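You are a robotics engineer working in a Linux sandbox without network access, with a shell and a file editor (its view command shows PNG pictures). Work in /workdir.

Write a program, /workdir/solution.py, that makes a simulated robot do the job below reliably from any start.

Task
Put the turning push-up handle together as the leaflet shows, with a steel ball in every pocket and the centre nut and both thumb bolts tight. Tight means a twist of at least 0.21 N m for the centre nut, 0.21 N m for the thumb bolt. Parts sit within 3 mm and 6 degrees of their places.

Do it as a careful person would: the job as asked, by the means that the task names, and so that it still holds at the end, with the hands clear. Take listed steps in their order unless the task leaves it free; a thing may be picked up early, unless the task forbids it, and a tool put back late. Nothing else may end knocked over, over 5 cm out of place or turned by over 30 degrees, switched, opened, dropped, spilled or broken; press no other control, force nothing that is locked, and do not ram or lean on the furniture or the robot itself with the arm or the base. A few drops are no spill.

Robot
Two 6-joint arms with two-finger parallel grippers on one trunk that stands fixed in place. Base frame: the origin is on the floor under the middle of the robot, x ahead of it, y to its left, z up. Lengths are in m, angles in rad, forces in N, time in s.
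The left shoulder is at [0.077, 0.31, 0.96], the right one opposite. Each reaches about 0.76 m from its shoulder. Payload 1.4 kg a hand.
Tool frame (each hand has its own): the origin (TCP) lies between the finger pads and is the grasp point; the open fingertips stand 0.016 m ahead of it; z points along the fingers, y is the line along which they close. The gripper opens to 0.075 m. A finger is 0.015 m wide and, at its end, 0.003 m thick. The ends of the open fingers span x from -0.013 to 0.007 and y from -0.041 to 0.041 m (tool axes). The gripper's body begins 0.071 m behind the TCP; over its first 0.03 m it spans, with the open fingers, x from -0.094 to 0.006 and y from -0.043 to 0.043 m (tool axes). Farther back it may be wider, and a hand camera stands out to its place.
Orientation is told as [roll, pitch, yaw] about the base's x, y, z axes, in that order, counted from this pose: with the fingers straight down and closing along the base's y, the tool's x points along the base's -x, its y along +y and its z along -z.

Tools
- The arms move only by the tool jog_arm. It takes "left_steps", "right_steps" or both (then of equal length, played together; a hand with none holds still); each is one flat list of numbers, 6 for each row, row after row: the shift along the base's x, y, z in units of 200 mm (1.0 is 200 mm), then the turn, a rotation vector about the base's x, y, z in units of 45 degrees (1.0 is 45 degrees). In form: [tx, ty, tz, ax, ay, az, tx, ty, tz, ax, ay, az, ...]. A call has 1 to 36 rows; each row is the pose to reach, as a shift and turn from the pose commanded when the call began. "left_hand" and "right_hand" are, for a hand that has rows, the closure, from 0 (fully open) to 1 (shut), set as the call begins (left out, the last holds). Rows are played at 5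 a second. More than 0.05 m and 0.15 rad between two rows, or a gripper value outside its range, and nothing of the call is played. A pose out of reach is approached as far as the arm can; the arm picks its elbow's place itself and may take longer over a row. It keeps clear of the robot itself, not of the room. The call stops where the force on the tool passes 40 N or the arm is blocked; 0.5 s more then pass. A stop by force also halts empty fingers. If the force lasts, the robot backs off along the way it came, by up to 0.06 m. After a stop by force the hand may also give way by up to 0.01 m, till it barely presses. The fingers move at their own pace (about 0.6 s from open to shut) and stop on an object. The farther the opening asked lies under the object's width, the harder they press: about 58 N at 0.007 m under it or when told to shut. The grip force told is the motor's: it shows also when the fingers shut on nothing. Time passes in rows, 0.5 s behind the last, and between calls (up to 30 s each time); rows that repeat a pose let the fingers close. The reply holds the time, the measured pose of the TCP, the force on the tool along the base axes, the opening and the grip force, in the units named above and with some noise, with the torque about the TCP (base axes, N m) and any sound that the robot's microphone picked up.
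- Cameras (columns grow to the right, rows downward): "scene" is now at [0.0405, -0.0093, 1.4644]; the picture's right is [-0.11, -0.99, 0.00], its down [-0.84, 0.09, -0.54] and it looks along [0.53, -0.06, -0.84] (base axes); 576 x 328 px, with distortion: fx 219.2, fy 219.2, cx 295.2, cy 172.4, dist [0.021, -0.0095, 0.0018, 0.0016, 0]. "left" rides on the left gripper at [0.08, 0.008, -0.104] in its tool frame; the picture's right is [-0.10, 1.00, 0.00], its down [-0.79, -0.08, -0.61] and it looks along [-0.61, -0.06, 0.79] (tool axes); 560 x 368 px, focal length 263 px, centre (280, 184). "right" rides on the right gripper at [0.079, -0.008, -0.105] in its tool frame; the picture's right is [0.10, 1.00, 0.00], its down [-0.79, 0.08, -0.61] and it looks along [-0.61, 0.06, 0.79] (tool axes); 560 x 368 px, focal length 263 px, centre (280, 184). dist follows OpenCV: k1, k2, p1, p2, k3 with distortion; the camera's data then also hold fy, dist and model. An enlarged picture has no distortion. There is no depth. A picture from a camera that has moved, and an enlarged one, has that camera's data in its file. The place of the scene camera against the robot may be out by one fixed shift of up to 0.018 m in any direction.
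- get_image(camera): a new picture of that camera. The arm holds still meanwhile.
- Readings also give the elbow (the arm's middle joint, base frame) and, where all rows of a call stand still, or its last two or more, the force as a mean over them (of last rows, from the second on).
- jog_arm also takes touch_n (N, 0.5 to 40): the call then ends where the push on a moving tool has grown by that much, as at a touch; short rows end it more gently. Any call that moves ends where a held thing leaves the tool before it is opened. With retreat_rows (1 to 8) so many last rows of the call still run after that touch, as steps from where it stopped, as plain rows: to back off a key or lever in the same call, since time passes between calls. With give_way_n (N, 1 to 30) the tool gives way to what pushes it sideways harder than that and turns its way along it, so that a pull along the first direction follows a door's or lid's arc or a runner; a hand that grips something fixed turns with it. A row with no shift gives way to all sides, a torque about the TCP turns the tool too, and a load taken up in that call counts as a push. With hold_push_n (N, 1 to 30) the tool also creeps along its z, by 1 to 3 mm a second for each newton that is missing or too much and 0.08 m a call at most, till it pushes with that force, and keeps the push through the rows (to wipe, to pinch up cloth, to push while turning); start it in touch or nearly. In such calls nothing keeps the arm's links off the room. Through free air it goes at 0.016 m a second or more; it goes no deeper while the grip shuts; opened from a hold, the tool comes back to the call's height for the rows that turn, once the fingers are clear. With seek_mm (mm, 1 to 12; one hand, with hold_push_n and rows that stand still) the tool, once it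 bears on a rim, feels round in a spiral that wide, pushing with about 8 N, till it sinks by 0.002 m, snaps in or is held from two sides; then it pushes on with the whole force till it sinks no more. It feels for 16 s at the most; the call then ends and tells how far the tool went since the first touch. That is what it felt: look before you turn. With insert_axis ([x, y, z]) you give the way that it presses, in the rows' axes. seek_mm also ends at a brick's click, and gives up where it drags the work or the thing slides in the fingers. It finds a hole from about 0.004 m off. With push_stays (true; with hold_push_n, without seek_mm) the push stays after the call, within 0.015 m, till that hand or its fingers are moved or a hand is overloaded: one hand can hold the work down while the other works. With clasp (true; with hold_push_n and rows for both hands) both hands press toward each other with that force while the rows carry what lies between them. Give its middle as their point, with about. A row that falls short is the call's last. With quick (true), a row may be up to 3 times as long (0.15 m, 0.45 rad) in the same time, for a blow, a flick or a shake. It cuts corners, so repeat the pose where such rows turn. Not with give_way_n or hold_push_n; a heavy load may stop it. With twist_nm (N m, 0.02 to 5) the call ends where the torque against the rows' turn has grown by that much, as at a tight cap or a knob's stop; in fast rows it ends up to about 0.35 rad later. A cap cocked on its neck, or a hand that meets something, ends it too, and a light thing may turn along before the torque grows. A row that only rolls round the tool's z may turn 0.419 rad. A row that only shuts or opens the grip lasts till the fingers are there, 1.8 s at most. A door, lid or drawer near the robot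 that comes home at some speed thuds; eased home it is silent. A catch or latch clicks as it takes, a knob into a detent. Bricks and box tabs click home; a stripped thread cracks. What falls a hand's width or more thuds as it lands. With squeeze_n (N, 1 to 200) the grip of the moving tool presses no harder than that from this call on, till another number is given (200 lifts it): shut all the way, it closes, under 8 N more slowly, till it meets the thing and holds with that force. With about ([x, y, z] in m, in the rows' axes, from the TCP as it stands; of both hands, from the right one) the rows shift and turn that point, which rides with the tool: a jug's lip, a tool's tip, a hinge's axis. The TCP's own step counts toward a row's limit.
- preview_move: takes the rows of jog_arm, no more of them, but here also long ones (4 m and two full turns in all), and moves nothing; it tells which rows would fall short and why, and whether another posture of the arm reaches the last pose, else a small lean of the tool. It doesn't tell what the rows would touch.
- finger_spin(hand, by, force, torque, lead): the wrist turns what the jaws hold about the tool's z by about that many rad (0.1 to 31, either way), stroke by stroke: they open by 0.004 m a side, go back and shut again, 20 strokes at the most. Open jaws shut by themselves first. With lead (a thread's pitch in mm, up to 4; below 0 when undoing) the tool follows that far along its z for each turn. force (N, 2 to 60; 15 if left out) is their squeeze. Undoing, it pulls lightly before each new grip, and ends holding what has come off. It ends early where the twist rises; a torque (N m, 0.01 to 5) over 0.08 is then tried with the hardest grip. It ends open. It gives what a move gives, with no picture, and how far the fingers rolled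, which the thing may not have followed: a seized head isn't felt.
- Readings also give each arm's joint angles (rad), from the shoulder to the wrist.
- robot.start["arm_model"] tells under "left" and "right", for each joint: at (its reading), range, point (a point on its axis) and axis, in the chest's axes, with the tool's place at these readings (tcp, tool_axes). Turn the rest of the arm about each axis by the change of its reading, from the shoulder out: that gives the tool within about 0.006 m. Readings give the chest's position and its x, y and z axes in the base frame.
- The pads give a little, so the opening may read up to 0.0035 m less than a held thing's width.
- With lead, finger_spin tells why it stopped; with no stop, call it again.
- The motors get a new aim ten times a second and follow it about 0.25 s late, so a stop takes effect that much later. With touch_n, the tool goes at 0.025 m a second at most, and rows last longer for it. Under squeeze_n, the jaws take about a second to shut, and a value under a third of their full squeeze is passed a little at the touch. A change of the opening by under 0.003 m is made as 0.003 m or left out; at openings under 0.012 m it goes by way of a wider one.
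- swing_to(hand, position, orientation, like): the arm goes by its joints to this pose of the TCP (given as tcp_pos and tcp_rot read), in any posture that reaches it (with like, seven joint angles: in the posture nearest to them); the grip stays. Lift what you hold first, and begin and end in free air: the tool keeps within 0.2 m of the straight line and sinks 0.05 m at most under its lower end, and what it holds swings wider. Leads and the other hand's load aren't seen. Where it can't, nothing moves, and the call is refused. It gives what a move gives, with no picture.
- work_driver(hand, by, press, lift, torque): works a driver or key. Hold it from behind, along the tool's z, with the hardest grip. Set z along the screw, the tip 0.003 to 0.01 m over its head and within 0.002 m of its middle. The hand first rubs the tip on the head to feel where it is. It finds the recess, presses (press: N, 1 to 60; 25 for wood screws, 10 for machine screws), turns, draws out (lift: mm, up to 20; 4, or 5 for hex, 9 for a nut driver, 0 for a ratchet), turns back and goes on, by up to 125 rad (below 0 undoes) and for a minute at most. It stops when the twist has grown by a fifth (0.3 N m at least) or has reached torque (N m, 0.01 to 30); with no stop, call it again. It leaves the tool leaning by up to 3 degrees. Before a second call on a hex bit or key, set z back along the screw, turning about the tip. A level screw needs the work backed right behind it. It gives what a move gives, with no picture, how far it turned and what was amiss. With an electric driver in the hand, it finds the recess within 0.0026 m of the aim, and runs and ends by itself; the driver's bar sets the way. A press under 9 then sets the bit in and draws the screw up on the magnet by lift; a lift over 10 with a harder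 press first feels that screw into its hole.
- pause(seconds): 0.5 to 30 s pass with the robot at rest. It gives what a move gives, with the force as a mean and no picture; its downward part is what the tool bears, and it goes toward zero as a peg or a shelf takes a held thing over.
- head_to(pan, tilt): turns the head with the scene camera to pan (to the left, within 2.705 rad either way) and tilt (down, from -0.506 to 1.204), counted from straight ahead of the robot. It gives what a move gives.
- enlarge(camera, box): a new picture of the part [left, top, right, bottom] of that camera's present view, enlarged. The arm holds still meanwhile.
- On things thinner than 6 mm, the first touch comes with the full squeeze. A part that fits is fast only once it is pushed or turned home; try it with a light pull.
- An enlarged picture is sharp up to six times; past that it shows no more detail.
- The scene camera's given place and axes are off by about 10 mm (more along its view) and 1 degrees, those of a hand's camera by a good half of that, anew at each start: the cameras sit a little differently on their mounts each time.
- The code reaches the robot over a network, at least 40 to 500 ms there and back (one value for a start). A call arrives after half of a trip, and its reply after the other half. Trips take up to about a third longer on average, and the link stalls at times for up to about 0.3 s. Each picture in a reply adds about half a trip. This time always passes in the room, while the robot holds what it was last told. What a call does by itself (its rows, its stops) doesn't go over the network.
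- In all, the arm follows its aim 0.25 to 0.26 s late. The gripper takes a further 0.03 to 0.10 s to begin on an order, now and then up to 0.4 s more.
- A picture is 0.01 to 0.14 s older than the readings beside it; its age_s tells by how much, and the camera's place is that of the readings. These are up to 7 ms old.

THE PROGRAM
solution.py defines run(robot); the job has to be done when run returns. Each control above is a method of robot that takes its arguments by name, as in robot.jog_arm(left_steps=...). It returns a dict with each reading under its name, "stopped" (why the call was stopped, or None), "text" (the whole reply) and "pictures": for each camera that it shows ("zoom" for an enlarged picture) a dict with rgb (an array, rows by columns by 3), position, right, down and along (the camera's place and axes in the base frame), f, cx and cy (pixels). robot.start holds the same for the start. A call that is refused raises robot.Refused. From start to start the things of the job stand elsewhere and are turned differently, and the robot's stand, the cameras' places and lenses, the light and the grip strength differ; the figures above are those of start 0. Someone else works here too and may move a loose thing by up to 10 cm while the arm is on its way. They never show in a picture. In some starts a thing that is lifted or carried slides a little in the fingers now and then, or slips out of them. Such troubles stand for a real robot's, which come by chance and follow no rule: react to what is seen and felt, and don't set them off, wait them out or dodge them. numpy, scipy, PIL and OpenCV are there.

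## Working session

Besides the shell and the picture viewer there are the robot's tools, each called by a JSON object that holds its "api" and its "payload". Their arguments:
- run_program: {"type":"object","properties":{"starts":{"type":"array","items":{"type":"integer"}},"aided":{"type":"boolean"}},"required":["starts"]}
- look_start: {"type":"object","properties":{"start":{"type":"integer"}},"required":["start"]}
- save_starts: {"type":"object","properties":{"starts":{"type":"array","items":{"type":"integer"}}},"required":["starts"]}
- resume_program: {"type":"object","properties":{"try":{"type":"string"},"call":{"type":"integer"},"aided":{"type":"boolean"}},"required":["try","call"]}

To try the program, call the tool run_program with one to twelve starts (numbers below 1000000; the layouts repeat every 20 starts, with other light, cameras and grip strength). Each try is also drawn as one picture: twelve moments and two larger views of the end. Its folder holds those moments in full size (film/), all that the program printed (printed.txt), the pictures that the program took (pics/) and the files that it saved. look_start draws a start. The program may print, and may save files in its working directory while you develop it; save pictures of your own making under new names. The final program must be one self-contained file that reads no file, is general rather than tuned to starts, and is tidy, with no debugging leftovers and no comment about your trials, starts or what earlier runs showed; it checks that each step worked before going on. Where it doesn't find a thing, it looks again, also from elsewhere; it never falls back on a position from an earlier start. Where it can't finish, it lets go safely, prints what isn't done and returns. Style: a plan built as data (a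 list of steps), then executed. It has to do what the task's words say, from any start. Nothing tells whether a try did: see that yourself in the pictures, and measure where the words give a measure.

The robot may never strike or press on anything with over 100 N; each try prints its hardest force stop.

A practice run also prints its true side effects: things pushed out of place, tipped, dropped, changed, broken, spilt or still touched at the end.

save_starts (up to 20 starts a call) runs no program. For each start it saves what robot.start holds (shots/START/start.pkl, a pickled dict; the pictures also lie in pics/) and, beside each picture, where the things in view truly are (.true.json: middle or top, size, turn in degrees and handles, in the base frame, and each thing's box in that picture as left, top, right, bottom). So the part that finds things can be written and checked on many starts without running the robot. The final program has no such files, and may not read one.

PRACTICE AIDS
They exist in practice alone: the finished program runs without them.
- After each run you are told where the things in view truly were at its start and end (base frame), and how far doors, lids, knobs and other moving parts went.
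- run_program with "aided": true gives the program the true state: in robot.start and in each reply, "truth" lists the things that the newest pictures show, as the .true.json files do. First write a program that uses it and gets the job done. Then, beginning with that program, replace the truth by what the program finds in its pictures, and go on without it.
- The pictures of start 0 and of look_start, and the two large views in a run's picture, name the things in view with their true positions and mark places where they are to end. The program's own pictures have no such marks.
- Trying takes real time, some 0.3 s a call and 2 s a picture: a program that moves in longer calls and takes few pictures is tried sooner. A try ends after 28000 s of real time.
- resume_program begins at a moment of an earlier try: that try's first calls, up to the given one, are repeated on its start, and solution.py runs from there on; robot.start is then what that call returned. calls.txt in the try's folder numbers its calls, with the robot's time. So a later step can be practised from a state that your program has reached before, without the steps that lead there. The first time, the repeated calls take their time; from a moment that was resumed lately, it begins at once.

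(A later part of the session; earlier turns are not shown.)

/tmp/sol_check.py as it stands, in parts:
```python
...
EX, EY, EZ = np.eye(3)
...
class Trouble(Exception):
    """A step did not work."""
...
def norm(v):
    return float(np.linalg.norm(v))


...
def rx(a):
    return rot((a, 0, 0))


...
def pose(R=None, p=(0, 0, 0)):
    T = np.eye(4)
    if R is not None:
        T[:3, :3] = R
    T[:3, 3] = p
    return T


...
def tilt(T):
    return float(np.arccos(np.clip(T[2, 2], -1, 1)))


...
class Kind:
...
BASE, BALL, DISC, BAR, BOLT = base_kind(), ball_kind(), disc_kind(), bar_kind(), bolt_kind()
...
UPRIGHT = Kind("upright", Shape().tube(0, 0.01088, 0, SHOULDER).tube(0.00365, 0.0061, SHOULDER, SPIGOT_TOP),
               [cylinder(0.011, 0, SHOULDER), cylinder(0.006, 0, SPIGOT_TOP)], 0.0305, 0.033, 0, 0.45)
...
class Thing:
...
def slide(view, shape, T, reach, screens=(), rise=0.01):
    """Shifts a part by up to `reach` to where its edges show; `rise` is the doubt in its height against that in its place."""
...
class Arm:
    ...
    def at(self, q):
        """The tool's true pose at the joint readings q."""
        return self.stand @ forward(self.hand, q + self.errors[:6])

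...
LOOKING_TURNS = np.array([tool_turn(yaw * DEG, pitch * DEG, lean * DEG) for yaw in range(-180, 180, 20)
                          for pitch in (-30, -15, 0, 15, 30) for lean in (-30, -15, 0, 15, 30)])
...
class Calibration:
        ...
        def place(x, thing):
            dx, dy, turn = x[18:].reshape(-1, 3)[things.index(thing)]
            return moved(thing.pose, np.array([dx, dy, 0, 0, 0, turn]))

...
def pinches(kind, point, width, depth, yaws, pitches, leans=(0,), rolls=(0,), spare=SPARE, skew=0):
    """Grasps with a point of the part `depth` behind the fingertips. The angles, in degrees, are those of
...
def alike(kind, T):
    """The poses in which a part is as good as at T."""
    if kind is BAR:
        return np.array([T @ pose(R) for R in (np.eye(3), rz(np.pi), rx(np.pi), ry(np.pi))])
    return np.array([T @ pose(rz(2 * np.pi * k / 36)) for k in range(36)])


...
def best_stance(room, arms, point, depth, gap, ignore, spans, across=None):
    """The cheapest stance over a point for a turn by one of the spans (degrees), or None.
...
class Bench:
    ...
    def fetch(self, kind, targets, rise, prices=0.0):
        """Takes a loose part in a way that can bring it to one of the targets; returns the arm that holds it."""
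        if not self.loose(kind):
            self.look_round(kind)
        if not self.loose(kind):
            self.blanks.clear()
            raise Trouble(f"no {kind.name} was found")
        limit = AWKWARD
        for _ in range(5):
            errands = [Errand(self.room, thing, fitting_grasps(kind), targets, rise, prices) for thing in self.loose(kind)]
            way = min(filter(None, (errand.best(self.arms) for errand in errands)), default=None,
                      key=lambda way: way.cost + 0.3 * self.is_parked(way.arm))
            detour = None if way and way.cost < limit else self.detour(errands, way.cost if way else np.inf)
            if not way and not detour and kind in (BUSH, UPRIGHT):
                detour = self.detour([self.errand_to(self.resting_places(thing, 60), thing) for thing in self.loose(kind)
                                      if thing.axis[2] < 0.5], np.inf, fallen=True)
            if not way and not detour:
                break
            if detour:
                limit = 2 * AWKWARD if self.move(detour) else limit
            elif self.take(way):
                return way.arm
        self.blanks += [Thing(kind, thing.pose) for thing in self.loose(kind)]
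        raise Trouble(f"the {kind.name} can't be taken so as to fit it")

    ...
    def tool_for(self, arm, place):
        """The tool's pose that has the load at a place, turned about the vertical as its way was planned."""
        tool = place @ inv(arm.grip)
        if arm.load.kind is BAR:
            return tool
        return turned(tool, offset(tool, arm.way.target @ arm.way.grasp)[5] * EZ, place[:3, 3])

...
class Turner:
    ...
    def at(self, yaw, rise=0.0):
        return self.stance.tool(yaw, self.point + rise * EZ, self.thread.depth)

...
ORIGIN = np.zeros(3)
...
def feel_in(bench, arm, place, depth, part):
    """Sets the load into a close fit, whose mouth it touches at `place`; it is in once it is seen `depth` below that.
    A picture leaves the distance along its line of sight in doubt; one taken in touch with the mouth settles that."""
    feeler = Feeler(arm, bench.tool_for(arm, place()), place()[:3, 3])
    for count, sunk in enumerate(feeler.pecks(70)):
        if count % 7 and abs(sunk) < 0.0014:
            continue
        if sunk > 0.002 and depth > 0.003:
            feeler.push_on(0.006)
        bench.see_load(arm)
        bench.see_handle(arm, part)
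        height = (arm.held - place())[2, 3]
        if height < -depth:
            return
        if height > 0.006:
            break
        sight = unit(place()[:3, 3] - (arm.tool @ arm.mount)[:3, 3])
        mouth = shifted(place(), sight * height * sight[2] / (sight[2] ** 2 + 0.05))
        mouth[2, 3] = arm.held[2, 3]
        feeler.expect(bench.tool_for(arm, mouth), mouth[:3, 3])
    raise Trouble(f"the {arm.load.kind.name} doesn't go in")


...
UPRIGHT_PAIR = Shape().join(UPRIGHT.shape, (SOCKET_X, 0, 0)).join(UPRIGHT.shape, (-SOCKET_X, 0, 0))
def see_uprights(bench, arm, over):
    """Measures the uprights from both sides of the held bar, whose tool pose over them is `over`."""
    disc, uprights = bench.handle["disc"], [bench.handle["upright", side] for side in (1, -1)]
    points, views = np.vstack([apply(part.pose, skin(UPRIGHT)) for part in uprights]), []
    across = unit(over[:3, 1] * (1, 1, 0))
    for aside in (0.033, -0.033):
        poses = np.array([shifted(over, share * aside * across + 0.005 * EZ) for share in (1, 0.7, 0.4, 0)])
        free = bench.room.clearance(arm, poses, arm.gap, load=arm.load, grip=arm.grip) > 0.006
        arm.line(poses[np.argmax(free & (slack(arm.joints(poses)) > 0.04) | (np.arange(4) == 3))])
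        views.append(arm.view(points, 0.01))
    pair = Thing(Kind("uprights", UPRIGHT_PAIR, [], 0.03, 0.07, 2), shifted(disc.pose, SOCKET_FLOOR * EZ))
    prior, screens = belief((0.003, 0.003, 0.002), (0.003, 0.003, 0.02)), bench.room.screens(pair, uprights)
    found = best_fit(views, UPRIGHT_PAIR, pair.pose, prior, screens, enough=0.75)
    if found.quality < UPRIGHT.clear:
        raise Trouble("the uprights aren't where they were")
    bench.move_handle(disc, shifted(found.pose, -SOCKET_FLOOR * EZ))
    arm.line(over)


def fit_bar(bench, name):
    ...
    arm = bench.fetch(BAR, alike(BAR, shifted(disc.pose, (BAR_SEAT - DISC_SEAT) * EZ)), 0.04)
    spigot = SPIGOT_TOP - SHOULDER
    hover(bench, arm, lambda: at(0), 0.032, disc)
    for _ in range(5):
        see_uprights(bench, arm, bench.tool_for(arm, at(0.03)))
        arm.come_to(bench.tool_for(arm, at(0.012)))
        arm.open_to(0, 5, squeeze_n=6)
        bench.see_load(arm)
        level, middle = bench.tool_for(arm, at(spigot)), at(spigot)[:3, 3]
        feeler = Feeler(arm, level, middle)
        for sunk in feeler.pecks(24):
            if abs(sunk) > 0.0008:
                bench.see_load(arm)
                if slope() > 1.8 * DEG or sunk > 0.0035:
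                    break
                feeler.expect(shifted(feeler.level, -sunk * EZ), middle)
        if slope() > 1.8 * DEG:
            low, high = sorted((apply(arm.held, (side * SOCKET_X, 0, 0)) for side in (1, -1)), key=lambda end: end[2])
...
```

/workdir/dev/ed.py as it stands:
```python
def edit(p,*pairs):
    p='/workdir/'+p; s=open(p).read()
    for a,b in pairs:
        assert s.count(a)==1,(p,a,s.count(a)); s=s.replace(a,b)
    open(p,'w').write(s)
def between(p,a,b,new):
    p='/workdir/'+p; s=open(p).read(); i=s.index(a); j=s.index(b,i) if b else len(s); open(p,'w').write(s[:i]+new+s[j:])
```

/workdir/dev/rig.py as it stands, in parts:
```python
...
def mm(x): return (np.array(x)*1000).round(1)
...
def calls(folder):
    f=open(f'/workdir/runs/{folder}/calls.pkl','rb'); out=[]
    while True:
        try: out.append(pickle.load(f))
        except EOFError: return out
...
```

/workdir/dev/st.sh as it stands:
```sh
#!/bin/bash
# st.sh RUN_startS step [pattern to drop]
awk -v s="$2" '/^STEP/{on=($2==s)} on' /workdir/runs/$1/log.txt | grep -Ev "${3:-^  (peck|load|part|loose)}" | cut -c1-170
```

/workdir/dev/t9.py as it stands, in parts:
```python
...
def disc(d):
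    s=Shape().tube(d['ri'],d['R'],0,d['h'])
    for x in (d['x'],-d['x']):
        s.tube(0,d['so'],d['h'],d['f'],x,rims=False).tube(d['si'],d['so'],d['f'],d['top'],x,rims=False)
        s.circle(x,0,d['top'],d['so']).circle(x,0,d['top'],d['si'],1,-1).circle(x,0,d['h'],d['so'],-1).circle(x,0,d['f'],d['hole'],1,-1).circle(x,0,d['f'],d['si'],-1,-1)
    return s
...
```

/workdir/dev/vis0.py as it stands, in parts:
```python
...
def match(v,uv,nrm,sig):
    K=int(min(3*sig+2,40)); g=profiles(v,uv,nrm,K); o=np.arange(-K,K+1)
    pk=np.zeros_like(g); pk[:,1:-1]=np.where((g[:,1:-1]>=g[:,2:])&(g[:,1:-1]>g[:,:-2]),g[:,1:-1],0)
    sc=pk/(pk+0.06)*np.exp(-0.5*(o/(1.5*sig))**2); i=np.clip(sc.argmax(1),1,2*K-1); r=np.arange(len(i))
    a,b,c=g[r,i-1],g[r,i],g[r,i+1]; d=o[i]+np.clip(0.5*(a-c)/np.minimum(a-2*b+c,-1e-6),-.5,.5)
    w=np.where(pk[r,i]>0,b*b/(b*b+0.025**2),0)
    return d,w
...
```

```bash
cd /workdir; grep -n "def look_dev" -A22 dev/rig.py; cat > dev/t60.py <<'E'
import glob,re,collections,numpy as np,sys
res=collections.defaultdict(list)
for f in sorted(glob.glob('/workdir/runs/05*/log.txt')+glob.glob('/workdir/runs/04[5-9]*/log.txt')):
    last=None
    for l in open(f):
        m=re.match(r'\s+LOOK (\w+) at \[(.*?)\] err fwd/side/up \[(.*?)\] sight (-?\d+) tilt ([\d.]+)',l)
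        if m: last=(m[1],np.array(m[2].split(),float),np.array(m[3].split(),float),int(m[4]),float(m[5]))
        if 'CHECK' in l and last:
            q=float(l.split()[-2]); res[last[0]].append((round(float(np.hypot(*last[1][:2])),1),last[4],round(q,2),f.split('/')[3])); last=None
for k in ('bush','disc','nut','bolt'):
    r=sorted(res[k]); print(k,len(r),'median',r[len(r)//2][0],'top',r[-7:],'max tilt',sorted(x[1] for x in r)[-5:])
E
python dev/t60.py
```

```text
45:def look_dev(bench,arm,part,place):
46-    if not bench.robot.truth: return
47-    def err(kind,T):
48-        p=apply(T,MID[kind.name]*EZ); c=[np.array(t['centre']) for t in bench.robot.truth if NAMES.get(t['name']) is kind]
49-        return min((p-x for x in c),key=norm) if c else np.full(3,np.nan)
50-    e=err(arm.load.kind,arm.held)-err(part.kind,part.pose); d=unit(place[:3,3]-(arm.tool@arm.mount)[:3,3]); h=unit(d*(1,1,0))
51-    print('  LOOK',arm.load.kind.name,'at',mm((arm.held-place)[:3,3]),'err fwd/side/up',mm([e@h,e@np.cross(EZ,h),e[2]]),'sight',round(np.degrees(np.arccos(-d[2]))),'tilt',round(tilt(arm.held)/DEG,1))
52-class P_(pickle.Pickler):
53-    def persistent_id(s,o):
54-        if isinstance(o,Kind): return o.name
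55-        if isinstance(o,Logged): return 'robot'
56-def save(bench,name):
57-    def enc(o):
58-        if isinstance(o,Kind): return ('K',o.name)
59-    ids={}
60-    def conv(o):
61-        if isinstance(o,Kind): return ('$kind',o.name)
62-        if isinstance(o,Logged): return ('$robot',)
63-        if type(o).__name__ in ('Bench','Room','Arm','Thing','Table','Way'):
64-            if id(o) in ids: return ('$ref',id(o))
65-            ids[id(o)]=1; return ('$obj',id(o),type(o).__name__,{k:conv(v) for k,v in vars(o).items()})
66-        if isinstance(o,list): return [conv(v) for v in o]
67-        if isinstance(o,dict): return {k:conv(v) for k,v in o.items()}
bush 23 median 0.6 top [(0.7, 0.3, 0.88, '051_start6'), (0.7, 0.3, 0.93, '056_start17'), (0.7, 0.4, 0.84, '051_start13'), (0.7, 0.5, 0.95, '051_start4'), (0.8, 0.1, 0.88, '051_start1'), (0.8, 0.3, 0.95, '056_start11'), (0.8, 1.6, 0.88, '056_start8')] max tilt [0.8, 1.0, 1.4, 1.6, 3.1]
disc 23 median 0.8 top [(1.1, 0.6, 0.96, '056_start2'), (1.2, 0.5, 0.89, '056_start19'), (1.2, 0.5, 0.89, '056_start8'), (1.2, 0.5, 0.94, '056_start16'), (1.2, 1.2, 0.88, '056_start11'), (1.4, 1.3, 0.8, '051_start4'), (1.6, 0.2, 0.88, '051_start8')] max tilt [1.1, 1.1, 1.2, 1.2, 1.3]
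nut 23 median 1.0 top [(1.3, 0.2, 0.87, '056_start16'), (1.3, 0.6, 0.88, '056_start0'), (1.4, 0.6, 0.89, '051_start2'), (1.6, 0.1, 0.88, '056_start17'), (1.6, 0.3, 0.87, '051_start11'), (1.7, 0.9, 0.87, '056_start19'), (3.6, 1.3, 0.83, '051_start6')] max tilt [0.7, 0.7, 0.9, 1.2, 1.3]
bolt 40 median 1.6 top [(2.5, 2.0, 0.89, '056_start19'), (2.7, 0.8, 0.76, '056_start16'), (3.3, 1.5, 0.76, '051_start10'), (3.8, 2.2, 0.84, '056_start17'), (5.2, 3.9, 0.84, '051_start3'), (5.6, 4.4, 0.85, '056_start14'), (8.1, 2.2, 0.37, '056_start19')] max tilt [2.0, 2.2, 2.2, 3.9, 4.4]
```

```bash
cd /workdir; bash dev/st.sh 056_start7 17 '^  (part|loose|peck)' | head -60; awk '/^STEP 17/,/^STEP 18/' runs/056_start7/log.txt | grep -E "peck a" | head -24 | awk '{printf "%s ", $0}' | sed 's/ *peck a//g'
```

```text
STEP 17 put the bar on the uprights @call 658 t=1475
 take bar [ 0.606 -0.149  0.756] right cost 1.66 [40, 40] [32.5 46.5] 0
  load 0.89 336 [  0.9   0.3   0.3 -27.    0.9   0.5] 0.0319
  load 0.85 336 [ 0.   0.  -0.   1.5  0.7 -0.1] 0.0319
  LOOK bar at [-2.  -4.1 32.7] err fwd/side/up [-2.3 -0.4  0.4] sight 62 tilt 0.5
  pair 0.6 299 [ 2.3 -0.8 -1.2  0.4 -0.4  2. ]
  load 0.85 340 [-0.1  0.  -0.   0.5  0.5  0.3] 0.0322
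  load 0.87 339 [ 0.   0.   0.   0.1  1.2 -0. ] 0.0322
  load 0.85 338 [-0.1 -0.1  0.5  3.7 -0.1  2.3] 0.0322
  bar [-0.9 -1.7  6.8] 0.0
  load 0.84 335 [ 0.  -0.  -0.   1.   0.7 -0. ] 0.0319
  pair 0.61 311 [-0.1  0.1  0.   0.6 -1.4 -0.6]
  load 0.87 339 [-0.   0.1  0.   2.   0.2  0.2] 0.0322
  load 0.86 337 [-0.  -0.   0.  -3.   3.4  0.3] 0.0322
  load 0.84 342 [-0.1 -0.   0.5  5.7 -5.4  2.7] 0.0324
  load 0.87 342 [-0.  -0.   0.3 -3.9 12.1  1.1] 0.0324
  bar [0.3 1.7 6.9] 0.0
  load 0.85 335 [ 0.  -0.  -0.  -2.5 -4.1  0.2] 0.0319
  pair 0.57 318 [ 0.6  0.4 -0.2  0.9 -1.8  1.2]
  load 0.86 341 [-0.   0.   0.   0.9 -0.9 -0.2] 0.0324
  load 0.84 341 [-0.   0.   0.   0.5  1.3  0.1] 0.0324
  load 0.85 342 [-0.  -0.   0.6  6.  -5.4  1.5] 0.0324
  bar [-2.5  0.1  7.2] 0.0
  load 0.87 337 [ 0.  -0.   0.   1.9  0.1 -0. ] 0.0319
  pair 0.57 320 [-0.6 -0.3  0.2  0.8 -1.5 -0.5]
  load 0.85 343 [-0.   0.1 -0.  -3.4 -0.6  0.1] 0.0324
  load 0.86 342 [-0.  -0.   0.  -0.4  6.9 -0. ] 0.0324
  load 0.86 340 [-0.  -0.   0.1 -2.  -0.1  0.5] 0.0324
  load 0.84 341 [-0.  -0.   0.   4.  -1.6  0.1] 0.0324
  load 0.86 339 [-0.1 -0.   0.4 -3.6  1.8  0.7] 0.0324
  load 0.86 340 [ 0.   0.   0.2  2.2 -1.1  0.1] 0.0324
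  bar [-1.5 -0.7  6.8] 0.0
  load 0.86 336 [ 0.  -0.1  0.   0.8  3.8 -0. ] 0.0319
  pair 0.57 302 [ 0.5  0.4 -0.2  0.5 -0.9  0.1]
  load 0.85 339 [-0.   0.  -0.  -0.3 -0.4 -0.2] 0.0324
  load 0.86 340 [-0.   0.   0.  -0.1 -0.9  0.1] 0.0324
  load 0.88 339 [-0.  -0.   0.5  0.4 -1.4 -0.8] 0.0324
  load 0.87 340 [-0.  -0.   0.1 -0.9  0.9  0.2] 0.0324
  load 0.84 340 [ 0.  -0.   0.1  5.2 -4.7 -0.2] 0.0324
  bar [-2.1 -1.3  7.4] 0.0
  load 0.85 332 [ 0.  -0.   0.  -1.3  3.8 -0.1] 0.0317
put the bar on the uprights: the bar doesn't go onto the uprights
  load 0.88 332 [-0.   0.  -0.  -0.5  0.3 -0.1] 0.0317
  survey base [0.424 0.118 0.752] weak {} missing [] built 12
 take bar [ 0.606 -0.149  0.756] right cost 2.55 [22, 28] [32.5 46.5] 0
  load 0.88 304 [ 4.3 -4.4  1.2  9.1 58.1 11.4] 0.0319
  load 0.89 308 [-0.3 -0.2  0.3 35.1 12.1  3.7] 0.0319
  LOOK bar at [-0.7 -6.  31.9] err fwd/side/up [-0.2 -1.  -0.4] sight 52 tilt 1.6
  pair 0.71 268 [-0.4 -0.7  0.4  0.3  0.7  1.5]
  load 0.89 315 [-0.   0.   0.1  0.4  0.2  0.2] 0.0324
  load 0.85 308 [ -0.   -0.1   0.1 -21.3  48.8  15.2] 0.0324
  load 0.86 322 [ -0.    0.4  -0.8 -59.7 -63.9 -12.9] 0.0324
  bar [ 0.4 -0.7 -1. ] 0.1
  CHECK bar 0.95 0.8
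  TRUTH base[0,0,27] bush[-1,0,25] disc[-1,0,41] bar[-2,1,108] upright[-55,-13,75] upright[52,14,75] nut[0,0,46]
 [-0.2  0.3  1.7] [ 1.1 -1.2 -0.5] [ 0.4 -1.1 -0.1] [ 0.  -0.9 -0.1] [ 1.2 -0.7  0. ] [ 0.4 -0.5 -0. ] [ 0.2 -0.3 -0.4] [-0.9 -0.9 -0.1] [-1.6 -0.7 -0.2] [-0.8  0.  -0.1] [-0.1  0.8 -0.1] [-0.4  2.   0.3] [1.6 0.9 0.2] [ 0.7  0.6 -0.3] [ 0.4 -0.3 -0.3] [ 0.1 -0.3 -0.3] [-1.   0.1 -0. ] [-0.8  1.3 -0.7] [-0.   0.4 -0.1] [ 0.4 -0.9 -0. ] [ 0.2  0.3 -0.4] [-0.2  0.2 -0.3] [ 0.9 -0.2 -0.3] [-0.4 -0.7 -0.3] 
```

```bash
cd /workdir; for d in runs/051_start* runs/056_start*; do awk -v n=$(basename $d) '/^STEP/{on=($2==17)} on&&/^  pair/{p++; s=s" |"} on&&/peck a/{a++} on&&/peck b/{b++} on&&/^  bar/{s=s" a"a"b"b; a=0;b=0} on&&/^put the bar/{s=s" X"} END{print n, s}' $d/log.txt; done
```

```text
051_start1 
051_start10 
051_start11 
051_start13 
051_start2 
051_start3 
051_start4 
051_start5 
051_start6 
051_start7 
051_start8 
051_start9 
056_start0  | a5b25 | a1b0
056_start11  | a3b25 | a2b19
056_start12  | a2b1
056_start14  X | a2b1
056_start15  | a9b1 X X X X X X X
056_start16  | a3b
056_start17  | a4b11
056_start18  X X X X X X X
056_start19  | a7b22
056_start2  | a5b1
056_start7  | a24b | a24b0 | a24b0 | a24b0 | a24b0 X | a3b2
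056_start8  X X X X X X X
```

```bash
cd /workdir; for d in runs/051_start*; do awk -v n=$(basename $d) '/^STEP/{on=($0 ~ /put the bar/)} on&&/^  pair/{p++; s=s" |"} on&&/peck a/{a++} on&&/peck b/{b++} on&&/^  bar/{s=s" a"a"b"b; a=0;b=0} on&&/^put the bar/{s=s" X"} END{print n, s}' $d/log.txt; done; awk '/^STEP 17/,/^STEP 18/' runs/056_start11/log.txt | grep -E "peck|bar|pair|LOOK" | sed 's/ *peck//g' | awk '{printf "%s ", $0}' | cut -c1-2000
```

```text
051_start1  | a2b7
051_start10  X | a1b1
051_start11  | a5b2
051_start13  | a10b
051_start2  | a17b15
051_start3  | a1b
051_start4  | a2b
051_start5  | a3b7
051_start6  | a10b
051_start7 
051_start8  | a1b1 | X | a1b0
051_start9  | a1b1
STEP 17 put the bar on the uprights @call 682 t=1581  take bar [ 0.744 -0.213  0.756] right cost 3.76 [46, 46] [30. 41.] 0   loose bar 0.65 229 [ 2.8 -1.4  3.5 -1.5 -2.1 -1.2]   loose bar 0.94 104 [ 1.6  1.  -0.2  7.5  6.2  1.8]  take bar [ 0.447 -0.119  0.756] left cost 1.07 [30, 30] [32.5 46.5] 0   loose bar 0.72 278 [  6.9  -1.7   3.6 -18.    0.1  -2.5]   loose bar 0.65 295 [ -8.    2.1  -0.4 150.3 -23.   22.5]   LOOK bar at [-3.7  0.4 31.2] err fwd/side/up [-0.5  0.6 -0.1] sight 55 tilt 0.7   pair 0.67 265 [-0.5 -1.9 -0.9 -0.2  0.8  5.1]  a [-1.3 -0.2 -2.7]  a [ 1.4 -2.2  3.5]  a [ 0.4  1.2 -2.9]  b [-2.2  0.1 -1. ]  b [-0.6 -1.   0.9]  b [0.1 0.  0.5]  b [-1.2  0.6  0.4]  b [0.1 1.  1.1]  b [ 1.1 -0.9  0.4]  b [ 1.7 -0.3  0.8]  b [0.3 0.3 0.5]  b [-0.9 -0.2  0.4]  b [-0.3 -0.5  0.5]  b [ 0.5 -0.5  0.7]  b [1.2 1.3 0.5]  b [-0.6  1.   0.5]  b [ 0.9 -0.7  0.3]  b [ 0.  -1.3  0.6]  b [ 0.7 -0.2  0.1]  b [ 1.2 -0.4  0.8]  b [-1.1 -0.5  0. ]  b [0.4 0.4 0.6]  b [0.5 1.2 0.6]  b [2.3 0.9 0. ]  b [2.  0.6 0.5]  b [0.  1.4 0.8]  b [-2.2  0.7  0.1]  b [-1.   0.6  0.1]   bar [-0.9  1.9  3.8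] 2.7   pair 0.73 270 [ 1.8  1.2 -1.1 -0.9  1.  -0.5]  a [ 1.8 -0.4  2. ]  a [ 0.3 -0.6 -2.1]  b [-0.5  0.5 -0.9]  b [ 1.8 -1.9  2.3]  b [ 1.7 -1.5  2.6]  b [-0.8 -0.6 -0.5]  b [ 1.7 -0.8  1.9]  b [ 1.4 -0.3  2.2]  b [ 1.3 -0.6  2.4]  b [-0.6  0.8  2.2]  b [-0.6  0.4  2. ]  b [-0.7  0.1  2.2]  b [-0.5  0.1  2.1]  b [-0.6  0.8  1.7]  b [1.2 0.5 2.2]  b [ 0.6 -0.2  2. ]  b [ 0.  -1.  -0.5]  b [ 0.   0.5 -0.5]  b [ 0.1  0.8 -0.8]  b [-0.2 -1.2 -0.4]  b [-1.8 -1.6 -3.2]   bar [-4.5 -1.   1.4] 0.2   part bar 0.94 316 [-1.3 -0.1  0.3 -2.8  1.3 -5.9]   CHECK bar 0.94 1.3   TRUTH base[0,0,27] bush[0,0,25] disc[-1,1,41] bar[-2,1,108] upright[-47,-29,75] upright[45,30,75] nut[0,0,46] 
```

```bash
cd /workdir; cat src/k_turn.py; awk '/^STEP 23/,/^STEP 24/' runs/056_start17/log.txt | grep -n -B12 -A6 "missed" | cut -c1-170
```

```text
# ---------------------------------------------------------------- turning the nut and the bolts

LIGHT_GRIP = 20
TIGHT = 0.34    # the twist that is worked to, well over what is asked, for the joints' friction shows in it


class Turner:
    """A hand that stands over a knob and turns it stroke by stroke; the bench keeps count of the turns.
    On a bolt the strokes are short, so that the fingers stay at the bar's sides and don't brush its grip."""
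    GAP = 0.042

    def __init__(self, bench, name):
        self.bench, self.name, self.knob = bench, name, bench.handle[name]
        self.thread = KNOBS[self.knob.kind]
        spans, across = ((60,), bench.handle["bar"].axis) if self.knob.kind is BOLT else ((120, 60), None)
        self.stance = best_stance(bench.room, bench.arms, self.point, self.thread.depth, self.GAP, [self.knob], spans, across)
        if not self.stance:
            raise Trouble(f"the {self.knob.kind.name} is out of reach")
        self.arm, self.yaws, self.friction, self.grips = self.stance.arm, self.stance.yaws, [0.05], 0
        note(" stance", self.arm.hand, round(self.stance.cost, 2), round(self.stance.pitch / DEG), (self.yaws[[0, -1]] / DEG).round(), across is None or round(wrap(self.yaws.mean() - heading(across), np.pi) / DEG))  # DEV
        bench.park(self.arm)
        self.arm.open_to(self.GAP)
        bench.room.travel(self.arm, self.at(self.yaws[0], 0.025))
        self.look()
        self.arm.come_to(self.at(self.yaws[0], 0.006))

    @property
    def point(self):
        return apply(self.knob.pose, self.thread.height * EZ)

    def at(self, yaw, rise=0.0):
        return self.stance.tool(yaw, self.point + rise * EZ, self.thread.depth)

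    def look(self):
        seen = self.bench.see_handle(self.arm, self.knob).pose
        self.knob.pose = standing(seen[:2, 3], heading(seen[:3, 0]), seen[2, 3])

    def twist(self):
        return (self.arm.torque + np.cross(self.arm.tool[:3, 3] - self.point, self.arm.force))[2]

    def grip(self, squeeze, yaw):
        """Turns the open fingers round the knob, a little higher up, and closes them on it; returns the tool's pose."""
        turn = offset(self.at(yaw), self.arm.goal)[5]
        self.arm.follow([self.at(yaw + left, 0.005) for left in np.linspace(turn, 0, int(abs(turn) / 0.12) + 2)])
        if self.grips % 2 == 0 or squeeze > LIGHT_GRIP:
            self.look()
        self.grips += 1
        self.arm.come_to(self.at(yaw), stops=(0.0,))
        self.arm.open_to(0, 4, squeeze_n=squeeze)
        if abs(self.arm.gap - 0.029) > 0.005:
            raise Trouble(f"the fingers missed the {self.knob.kind.name}")
        return self.arm.tool

    def release(self, start, play=0.0):
        """Counts the turn since the tool had the pose `start`, less what went into play, and opens the fingers."""
        turn = -offset(start, self.arm.tool)[5] - play
        note("  stroke", self.grips, round(turn / DEG), mm(offset(turned(start, -(turn + play) * EZ, self.point), self.arm.tool)[:3]), round(self.twist(), 2), self.arm.gap)  # DEV
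        self.bench.turns[self.name] += turn / (2 * np.pi)
        sunk = self.thread.lead * turn / (2 * np.pi)
        self.knob.pose = shifted(turned(self.knob.pose, -turn * EZ, self.point), -sunk * EZ)
        self.arm.open_to(self.GAP, 2)

    def stroke(self):
        """Turns the knob by a stroke of the wrist, with a light grip; tells whether it bears."""
        start, lag = self.grip(LIGHT_GRIP, self.yaws[0]), self.arm.lag()
        rows = [self.arm.bearing(self.at(yaw), -1.5 * EZ, self.point) + lag for yaw in self.yaws[1:]]
        bears = self.arm.play(rows, twist_nm=0.18)
        turn = offset(start, self.arm.tool)[5]
        bears = bears or norm((turned(start, turn * EZ, self.point) - self.arm.tool)[:2, 3]) > 0.006
        self.friction += [] if bears else [self.twist()]
        self.release(start, min(-turn, 10 * DEG) * bears)
        return bears

    def turn_to(self, turns):
        """Runs the knob down the free part of its thread to about this count of turns; tells whether it got there."""
        stalls = 0
        while stalls < 2 and (before := self.bench.turns[self.name]) < turns - 0.08:
            stalled = self.stroke() and self.bench.turns[self.name] < before + 0.07
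            stalls = stalls + 1 if stalled else 0
        return stalls < 2

    def wrench(self, press, sense=1):
        """Turns the knob on (or back) in small steps with the hardest grip; returns the twist reached. Turning on ends
        where the twist doesn't rise. The hand presses down and pushes against the turn, so that the handle stays put."""
        arm, start, twists = self.arm, self.grip(200, self.yaws[::sense][0]), [0.0] * 3
        point, friction, reached = self.point, np.median(self.friction), 0.0
        lever = (point - self.bench.handle["base"].middle) * (1, 1, 0)
        counter = 0.8 * np.cross(EZ, lever) / (lever @ lever + 0.01 ** 2)
        for k, turn in enumerate(np.arange(0, 60, 2.5) * DEG):
            force = (press + 12 * reached) * min(1, (k + 1) / 2) * -EZ + sense * reached * counter
            arm.play([arm.bearing(turned(start, -sense * turn * EZ, point), force, point, -sense * reached)] * 3)
            twists.append(sense * self.twist() - friction)
            note("   wrench", k, round(twists[-1], 2), round(offset(start, arm.tool)[5] / DEG, 1), mm(offset(turned(start, -sense * turn * EZ, point), arm.tool)[:3]), arm.force)  # DEV
            reached = max(np.mean(twists[-3:]), 0)
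            level = k > 7 and reached < 0.04 or k > 11 and reached < np.mean(twists[-10:-7]) + 0.01
            if reached > TIGHT or level and sense > 0:
                break
        arm.relax()
        self.release(start)
        return reached

    def leave(self):
        """Lifts the hand and, where it shows well, sees how the turning has left the handle."""
        self.arm.back_off(0.03)
        with contextlib.suppress(Trouble):
            self.bench.see_handle(self.arm, self.bench.handle["disc" if self.knob.kind is NUT else "bar"])
26-  stroke 15 60 [-0.2 -0.8 -1. ] 0.11 0.0278
27-  stroke 16 60 [-0.6  0.6 -0.3] 0.08 0.0278
28-  part bolt 0.75 187 [ 0.2 -0.   0.   1.  -1.3  9.1]
29-  stroke 17 60 [-0.7 -0.4 -0.2] 0.08 0.0278
30-  stroke 18 60 [-0.2  0.2  0.4] 0.03 0.0278
31-  part bolt 0.77 162 [ 0.2 -1.2 -0.7 -2.3  1.1  7.8]
32-  stroke 19 60 [-0.3  0.5 -0.8] 0.07 0.0278
33-  stroke 20 60 [0.1 0.3 0.4] 0.03 0.0276
34-  part bolt 0.76 190 [ 0.5  0.1  0.4  2.3 -2.8 10.2]
35-  stroke 21 60 [-0.7  0.4 -0.6] 0.14 0.0276
36-  stroke 22 59 [-0.7 -1.4 -0.5] 0.11 0.0276
37-  part bolt 0.75 184 [ 0.1 -0.3  0.3  2.9 -3.3 17.3]
38:tighten the second bolt: the fingers missed the bolt
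39-  survey base [ 0.44  -0.064  0.752] weak {} missing [] built 15
40- stance right 0.43 20 [ 50. -10.] 1
41-  part bolt 0.84 189 [-0.1  1.4  0.3  2.5 -3.1 83.1]
42-  part bolt 0.8 169 [ 0.1 -0.7  0.1 -0.9 -0.4  3.1]
43-  stroke 1 60 [-0.3  0.3 -1.2] 0.08 0.0278
44-  stroke 2 59 [-0.4 -0.1  0.1] 0.1 0.0278
```

```bash
cd /workdir; grep -n "finger_gap\|gap" runs/056_start17/calls.txt | head -2; head -3 runs/056_start17/calls.txt | cut -c1-250; ls runs/056_start17 | head -30 | tr '\n' ' '; sed -n 1,44p dev/rig.py
```

```text
1 2.9 s jog_arm
2 7.1 s jog_arm
3 8.4 s head_to
calls.pkl calls.txt film film.png log.txt map.pkl pics printed.txt solution.py step0.pkl step1.pkl step10.pkl step11.pkl step12.pkl step13.pkl step14.pkl step15.pkl step16.pkl step17.pkl step18.pkl step19.pkl step2.pkl step20.pkl step21.pkl step22.pkl step23.pkl step24.pkl step25.pkl step3.pkl step4.pkl """Dev harness: logging proxy, notes, checkpoints."""
import glob,pickle,json,sys,time,os,traceback
def note(*a): print(*a)
def brief(t): return ' | '.join(l for l in t.split('\n') if l and not l.startswith(('left_','right_','chest','head pan','clock','left joints','right joints')))[:300]
def mm(x): return (np.array(x)*1000).round(1)
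for _f in sorted(glob.glob(os.environ.get('SRC',globals().get('SRC','/workdir/src'))+'/*.py')): exec(compile(open(_f).read(),_f,'exec'))
np.set_printoptions(precision=3,suppress=True,linewidth=170,legacy='1.25')
KINDS={k.name:k for k in (BASE,BALL,BUSH,NUT,UPRIGHT,DISC,BAR,BOLT,TRAY,REST,BLOCK)}
NAMES={'handle base':BASE,'steel ball':BALL,'bronze bush':BUSH,'centre nut':NUT,'upright':UPRIGHT,'turning disc':DISC,'grip bar':BAR,'thumb bolt':BOLT}
class Logged:
    def __init__(s,robot):
        s.robot=robot; s.start=robot.start; s.Refused=robot.Refused; s.n=0; s.pics=0; s.f=open('calls.pkl','wb'); s.truth=robot.start.get('truth') or []; s.last=robot.start
        s.dump('start',{},robot.start)
    def dump(s,name,k,r):
        e={a:b for a,b in r.items() if a!='pictures'}
        e['pictures']={c:{a:b for a,b in p.items() if a!='rgb'} for c,p in r.get('pictures',{}).items()}
        pickle.dump((name,k,e),s.f); s.f.flush()
    def __getattr__(s,name):
        def call(**k):
            r=getattr(s.robot,name)(**k); s.n+=1; s.dump(name,k,r)
            if 'clock' in r: s.last=r
            if r.get('truth'): s.truth=r['truth']
            if name=='jog_arm':
                t=brief(r['text'])
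                if any(w in t for w in ('thud','crack','click','sound','micro')): print('   SOUND',s.n,t)
            return r
        return call
def calls(folder):
    f=open(f'/workdir/runs/{folder}/calls.pkl','rb'); out=[]
    while True:
        try: out.append(pickle.load(f))
        except EOFError: return out
def slants(way): return [round(float(np.degrees(np.arccos(-T[2,2])))) for T in (way.tool,way.target@way.grasp)]
def surveyed(bench,finder):
    low={}
    for n,sc,ok,_ in finder.log:
        if ok: low[n]=min(low.get(n,9),sc)
    miss=[k.name for k,n in STOCK.items() if sum(t.kind is k for t in bench.room.things)<n]
    print('  survey base',bench.handle['base'].middle,'weak',{k:v for k,v in low.items() if v<.4},'missing',miss,'built',len(bench.handle))
    if not os.path.exists('map.pkl'): pickle.dump(dict(rgb=finder.view.rgb,f=finder.view.f,cx=finder.view.centre[0]+.5,cy=finder.view.centre[1]+.5,**dict(zip(('right','down','along','position'),finder.view.told[:3].T))),open('map.pkl','wb'))
def ball_dev(bench,arm,ball):
    e=[k for k in bench.empty_pockets() if norm((bench.pocket(k)-ball.pose)[:3,3])>.01]
    if e: print('  EMPTY',end=''); bench.measure(arm,Thing(BALL,bench.pocket(e[0])),reach=.003)
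MID={'base':.027,'ball':0,'bush':.013,'disc':.013,'nut':.0083,'upright':.0305,'bar':0,'bolt':.0455}
```

```bash
cd /workdir; cat > /tmp/q.py <<'E'
exec(open('/workdir/dev/rig.py').read())
c=calls('056_start17')
for i in range(910,len(c)):
    n,k,r=c[i]
    if k.get('squeeze_n') and abs(r['right_finger_gap']-0.029)>0.004:
        for j in range(i-2,i+4): print(j,c[j][0],{a:b for a,b in c[j][1].items() if 'steps' not in a and a!='box'},len(c[j][1].get('right_steps',[]))//6,c[j][2].get('clock'),c[j][2].get('right_finger_gap'),c[j][2].get('right_grip_force'),c[j][2].get('right_tcp_pos'))
        print()
E
python /tmp/q.py
```

```text
1069 jog_arm {} 4 2223.4 0.0416 0.0 [0.5068, -0.0386, 0.8785]
1070 jog_arm {} 3 2224.8 0.0416 0.0 [0.5087, -0.0379, 0.8785]
1071 jog_arm {'right_hand': 1.0, 'squeeze_n': 20} 4 2226.7 0.0382 16.8 [0.5079, -0.0369, 0.8783]
1072 jog_arm {'right_hand': 0.3573333333333333} 3 2228.4 0.0481 0.1 [0.5074, -0.0372, 0.8778]
1073 jog_arm {} 7 2230.7 0.0481 0.1 [0.504, -0.0431, 0.9049]
1074 jog_arm {} 23 2236.1 0.0481 0.1 [0.2564, -0.438, 1.0561]
```

```bash
cd /workdir; cat > /tmp/e.py <<'E'
exec(open('/workdir/dev/ed.py').read())
edit('/workdir/src/l_steps.py',
("""        height = (arm.held - place())[2, 3]
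        if height < -depth:
            return
        if height > 0.006:
            break
""","""        aside, height = norm((arm.held - place())[:2, 3]), (arm.held - place())[2, 3]
        if height < -depth and aside < 0.007:
            return
        if height < -depth or height > 0.006:
            break
"""),
('Kind("uprights", UPRIGHT_PAIR, [], 0.03, 0.07, 2)','Kind("uprights", UPRIGHT_PAIR, [], 0.03, 0.07, 2)'),
("if found.quality < UPRIGHT.clear:\n        raise Trouble(\"the uprights","if found.quality < 0.4:\n        raise Trouble(\"the uprights"),
("""    for _ in range(5):
        see_uprights(""","""    for along in (0, 0, 0.002, -0.002, 0):
        see_uprights("""),
("""        level, middle = bench.tool_for(arm, at(spigot)), at(spigot)[:3, 3]
""","""        touch = at(spigot) @ pose(p=(along, 0, 0))
        level, middle = bench.tool_for(arm, touch), touch[:3, 3]
"""))
E
python /tmp/e.py; python dev/build.py /tmp/sol_check.py >/dev/null; awk 'length>125{print FNR": "$0}' /tmp/sol_check.py; grep -n "tilt" src/*.py | cut -c1-150
```

```text
652:     """Shifts a part by up to `reach` to where its edges show; `rise` is the doubt in its height against that in its place."""
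1568:                 starts = sorted((slide(part, kind.shape, T, reach, self.screens) for T in starts), key=lambda start: -start[1])
2034:         anyhow = [pose(R, Thing(kind, T).middle) @ arm.grip for R, T in zip(self.room.chance.choice(LOOKING_TURNS, 150), places)]
2039:             places = [T @ pose(rx(k * np.pi / 10)) for place in places[:50] for T in alike(BAR, place)[:2] for k in range(20)]
2040:         choices = [(T, -3.0) for T in [arm.origin] if T is not None] + [(T, 0.0) for T in places] + [(T, 10.0) for T in anyhow]
2081:         self.stance = best_stance(bench.room, bench.arms, self.point, self.thread.depth, self.GAP, [self.knob], spans, across)
2287:     tools = (alike(BAR, bar.pose)[:2, None] @ pinches(BAR, ORIGIN, 0.0325, 0.008, (0,), range(-30, 41, 10)).tools).reshape(-1, 4, 4)
2321:         stance = best_stance(bench.room, bench.arms, disc.pose[:3, 3] + 0.011 * EZ, 0, gap, [base, bench.handle["bush"]], (0,))
src/a_geometry.py:109:def tilt(T):
src/j_survey.py:287:    robot.head_to(pan=0.0, tilt=1.0)
src/l_steps.py:203:UPRIGHT_WAY = [  # rows, then tilt (degrees), shift inward, height, push inward and push down at their end
src/l_steps.py:209:    """Sets the upright's foot tilted into the socket's mouth, draws it against the rim and rights it."""
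src/l_steps.py:221:        def tilted(angle, along, height):
src/l_steps.py:224:        arm.line(tilted(9, -0.003, 0.016), 0.005)
src/l_steps.py:225:        arm.come_to(tilted(*UPRIGHT_WAY[0][1:4]))
src/l_steps.py:228:        arm.play([arm.bearing(tilted(*key[:3]), key[3] * inward - key[4] * EZ, mouth) + lag for key in keys])
src/l_steps.py:229:        note("  foot", mm((arm.held - at(SOCKET_FLOOR))[:3, 3]), round(tilt(arm.held) / DEG, 1))  # DEVTraceback (most recent call last):
  File "/tmp/e.py", line 2, in <module>
    edit('/workdir/src/l_steps.py',
    ~~~~^^^^^^^^^^^^^^^^^^^^^^^^^^^
    ("""        height = (arm.held - place())[2, 3]
    ^^^^^^^^^^^^^^^^^^^^^^^^^^^^^^^^^^^^^^^^^^^^^^^
    ...<17 lines>...
            level, middle = bench.tool_for(arm, touch), touch[:3, 3]
            ^^^^^^^^^^^^^^^^^^^^^^^^^^^^^^^^^^^^^^^^^^^^^^^^^^^^^^^^
    """))
    ^^^^^
  File "<string>", line 2, in edit
FileNotFoundError: [Errno 2] No such file or directory: '/workdir//workdir/src/l_steps.py'
```

```bash
cd /workdir; sed -i "s#'/workdir/src/l_steps.py'#'src/l_steps.py'#" /tmp/e.py; python /tmp/e.py; sed -n 105,114p src/a_geometry.py; grep -n "starts = sorted((slide" -B3 -A3 src/j_survey.py; grep -n "def best_stance" -A4 src/h_grasp.py
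```

```text
def wrap(a, period=2 * np.pi):
    return (a + period / 2) % period - period / 2


def tilt(T):
    return float(np.arccos(np.clip(T[2, 2], -1, 1)))


def standing(xy, yaw=0.0, z=TABLE_Z):
    return pose(rz(yaw), (xy[0], xy[1], z))
182-                starts = [settled(Thing(kind, T), self.supports, eye) for T in starts]
183-                part = self.view.crop(Thing(kind, starts[0]).middle, 2 * kind.radius + 0.015)
184-                reach = 0.003 + (0.6 if kind is BLOCK else 0.12) * kind.radius
185:                starts = sorted((slide(part, kind.shape, T, reach, self.screens) for T in starts), key=lambda start: -start[1])
186-                best = max((fit([part], kind.shape, T, resting(Thing(kind, T), 0.003, height), screens=self.screens,
187-                                spreads=(3, 2, 1.5, 1, 1)) for T, _ in starts[:6]), key=lambda found: found.quality)
188-                if kind is BAR and share * best.quality > SURE:
201:def best_stance(room, arms, point, depth, gap, ignore, spans, across=None):
202-    """The cheapest stance over a point for a turn by one of the spans (degrees), or None.
203-    If there is a direction `across`, the fingers should close across it in the middle of the turn."""
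204-    best, yaws = None, np.arange(180, -180, -10) * DEG
205-    for arm, pitch in itertools.product(arms, np.array([0, 12, 20, 25, 30, 35, 40]) * DEG):
```

```bash
cd /workdir; cat > /tmp/e.py <<'E'
exec(open('/workdir/dev/ed.py').read())
edit('src/a_geometry.py',("""def tilt(T):
    return float(np.arccos(np.clip(T[2, 2], -1, 1)))


""",""))
edit('dev/rig.py',("def mm(x):","def tilt(T): return float(np.arccos(np.clip(T[2,2],-1,1)))\ndef mm(x):"))
edit('src/d_fit.py',('''"""Shifts a part by up to `reach` to where its edges show; `rise` is the doubt in its height against that in its place."""''',
'''"""Shifts a part by up to `reach` to where its edges show; `rise` weighs the doubt in its height."""'''))
edit('src/j_survey.py',("starts = sorted((slide(part, kind.shape, T, reach, self.screens) for T in starts), key=lambda start: -start[1])",
"starts = sorted((slide(part, kind.shape, T, reach, self.screens) for T in starts), key=lambda S: -S[1])"))
edit('src/k_bench.py',("""        anyhow = [pose(R, Thing(kind, T).middle) @ arm.grip for R, T in zip(self.room.chance.choice(LOOKING_TURNS, 150), places)]
""","""        turns = self.room.chance.choice(LOOKING_TURNS, 150)
        anyhow = [pose(R, Thing(kind, T).middle) @ arm.grip for R, T in zip(turns, places)]
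"""),
("""            places = [T @ pose(rx(k * np.pi / 10)) for place in places[:50] for T in alike(BAR, place)[:2] for k in range(20)]
        choices = [(T, -3.0) for T in [arm.origin] if T is not None] + [(T, 0.0) for T in places] + [(T, 10.0) for T in anyhow]
""","""            places = [T for place in places[:50] for T in alike(BAR, place)[:2]]
            places = [T @ pose(rx(k * np.pi / 10)) for T in places for k in range(20)]
        choices = [(T, -3.0) for T in [arm.origin] if T is not None]
        choices += [(T, 0.0) for T in places] + [(T, 10.0) for T in anyhow]
"""))
edit('src/k_turn.py',("""        self.stance = best_stance(bench.room, bench.arms, self.point, self.thread.depth, self.GAP, [self.knob], spans, across)
""","""        self.stance = best_stance(bench.room, bench.arms, self.point, self.thread.depth, self.GAP, [self.knob],
                                  spans, across)
"""))
edit('src/l_steps.py',("""    tools = (alike(BAR, bar.pose)[:2, None] @ pinches(BAR, ORIGIN, 0.0325, 0.008, (0,), range(-30, 41, 10)).tools).reshape(-1, 4, 4)
""","""    grasps = pinches(BAR, ORIGIN, 0.0325, 0.008, (0,), range(-30, 41, 10))
    tools = (alike(BAR, bar.pose)[:2, None] @ grasps.tools).reshape(-1, 4, 4)
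"""),
("""        stance = best_stance(bench.room, bench.arms, disc.pose[:3, 3] + 0.011 * EZ, 0, gap, [base, bench.handle["bush"]], (0,))
""","""        middle, under = disc.pose[:3, 3] + 0.011 * EZ, [base, bench.handle["bush"]]
        stance = best_stance(bench.room, bench.arms, middle, 0, gap, under, (0,))
"""))
E
python /tmp/e.py; python dev/build.py /tmp/sol_check.py | tail -4; python -m pyflakes /tmp/sol_check.py 2>&1 | head; bash dev/mk.sh 'upto=99'; cat solution.py; sed -n '/^def dev_run/,$p' dev/rig.py
```

```text
unused globals []
unused methods []
unread attributes []
2601 lines; over 125: 0
python3.13: No module named pyflakes
SRC='/workdir/snap/31181143'
exec(open('/workdir/dev/rig.py').read())

def run(robot): dev_run(robot,upto=99)
def dev_run(robot,**k):
    out=sys.stdout; sys.stdout=open('log.txt','w',buffering=1)
    try: dev_run_(robot,**k)
    finally: sys.stdout=out; L=open('log.txt').read().split('\n'); print([l[:70] for l in L if l[:1] not in ' S'][-4:])
def dev_run_(robot,resume=None,upto=99):
    robot=Logged(robot); first=0; t0=time.time()
    if resume:
        folder,first=resume; bench=load(f'/workdir/runs/{folder}/step{first}.pkl',robot); bench.__dict__.setdefault('turns',{n:0.0 for n in bench.handle})
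    else: bench=Bench(robot)
    for index,step in list(enumerate(PLAN))[first:upto]:
        save(bench,f'step{index}.pkl'); print(f'STEP {index} {step.what} @call {robot.n} t={time.time()-t0:.0f}')
        try: ok=carry_out(bench,step)
        except Exception: print('CRASH',traceback.format_exc()[-900:]); return
        if robot.truth and index>1: print('  TRUTH',truth_near(robot,bench))
        if not ok:
            print('FAILED',index,step.what)
            try: bench.make_safe()
            except Trouble as e: print('safe',e)
            return
    save(bench,f'step{upto}.pkl'); print('DONE @call',robot.n,f't={time.time()-t0:.0f}')
```

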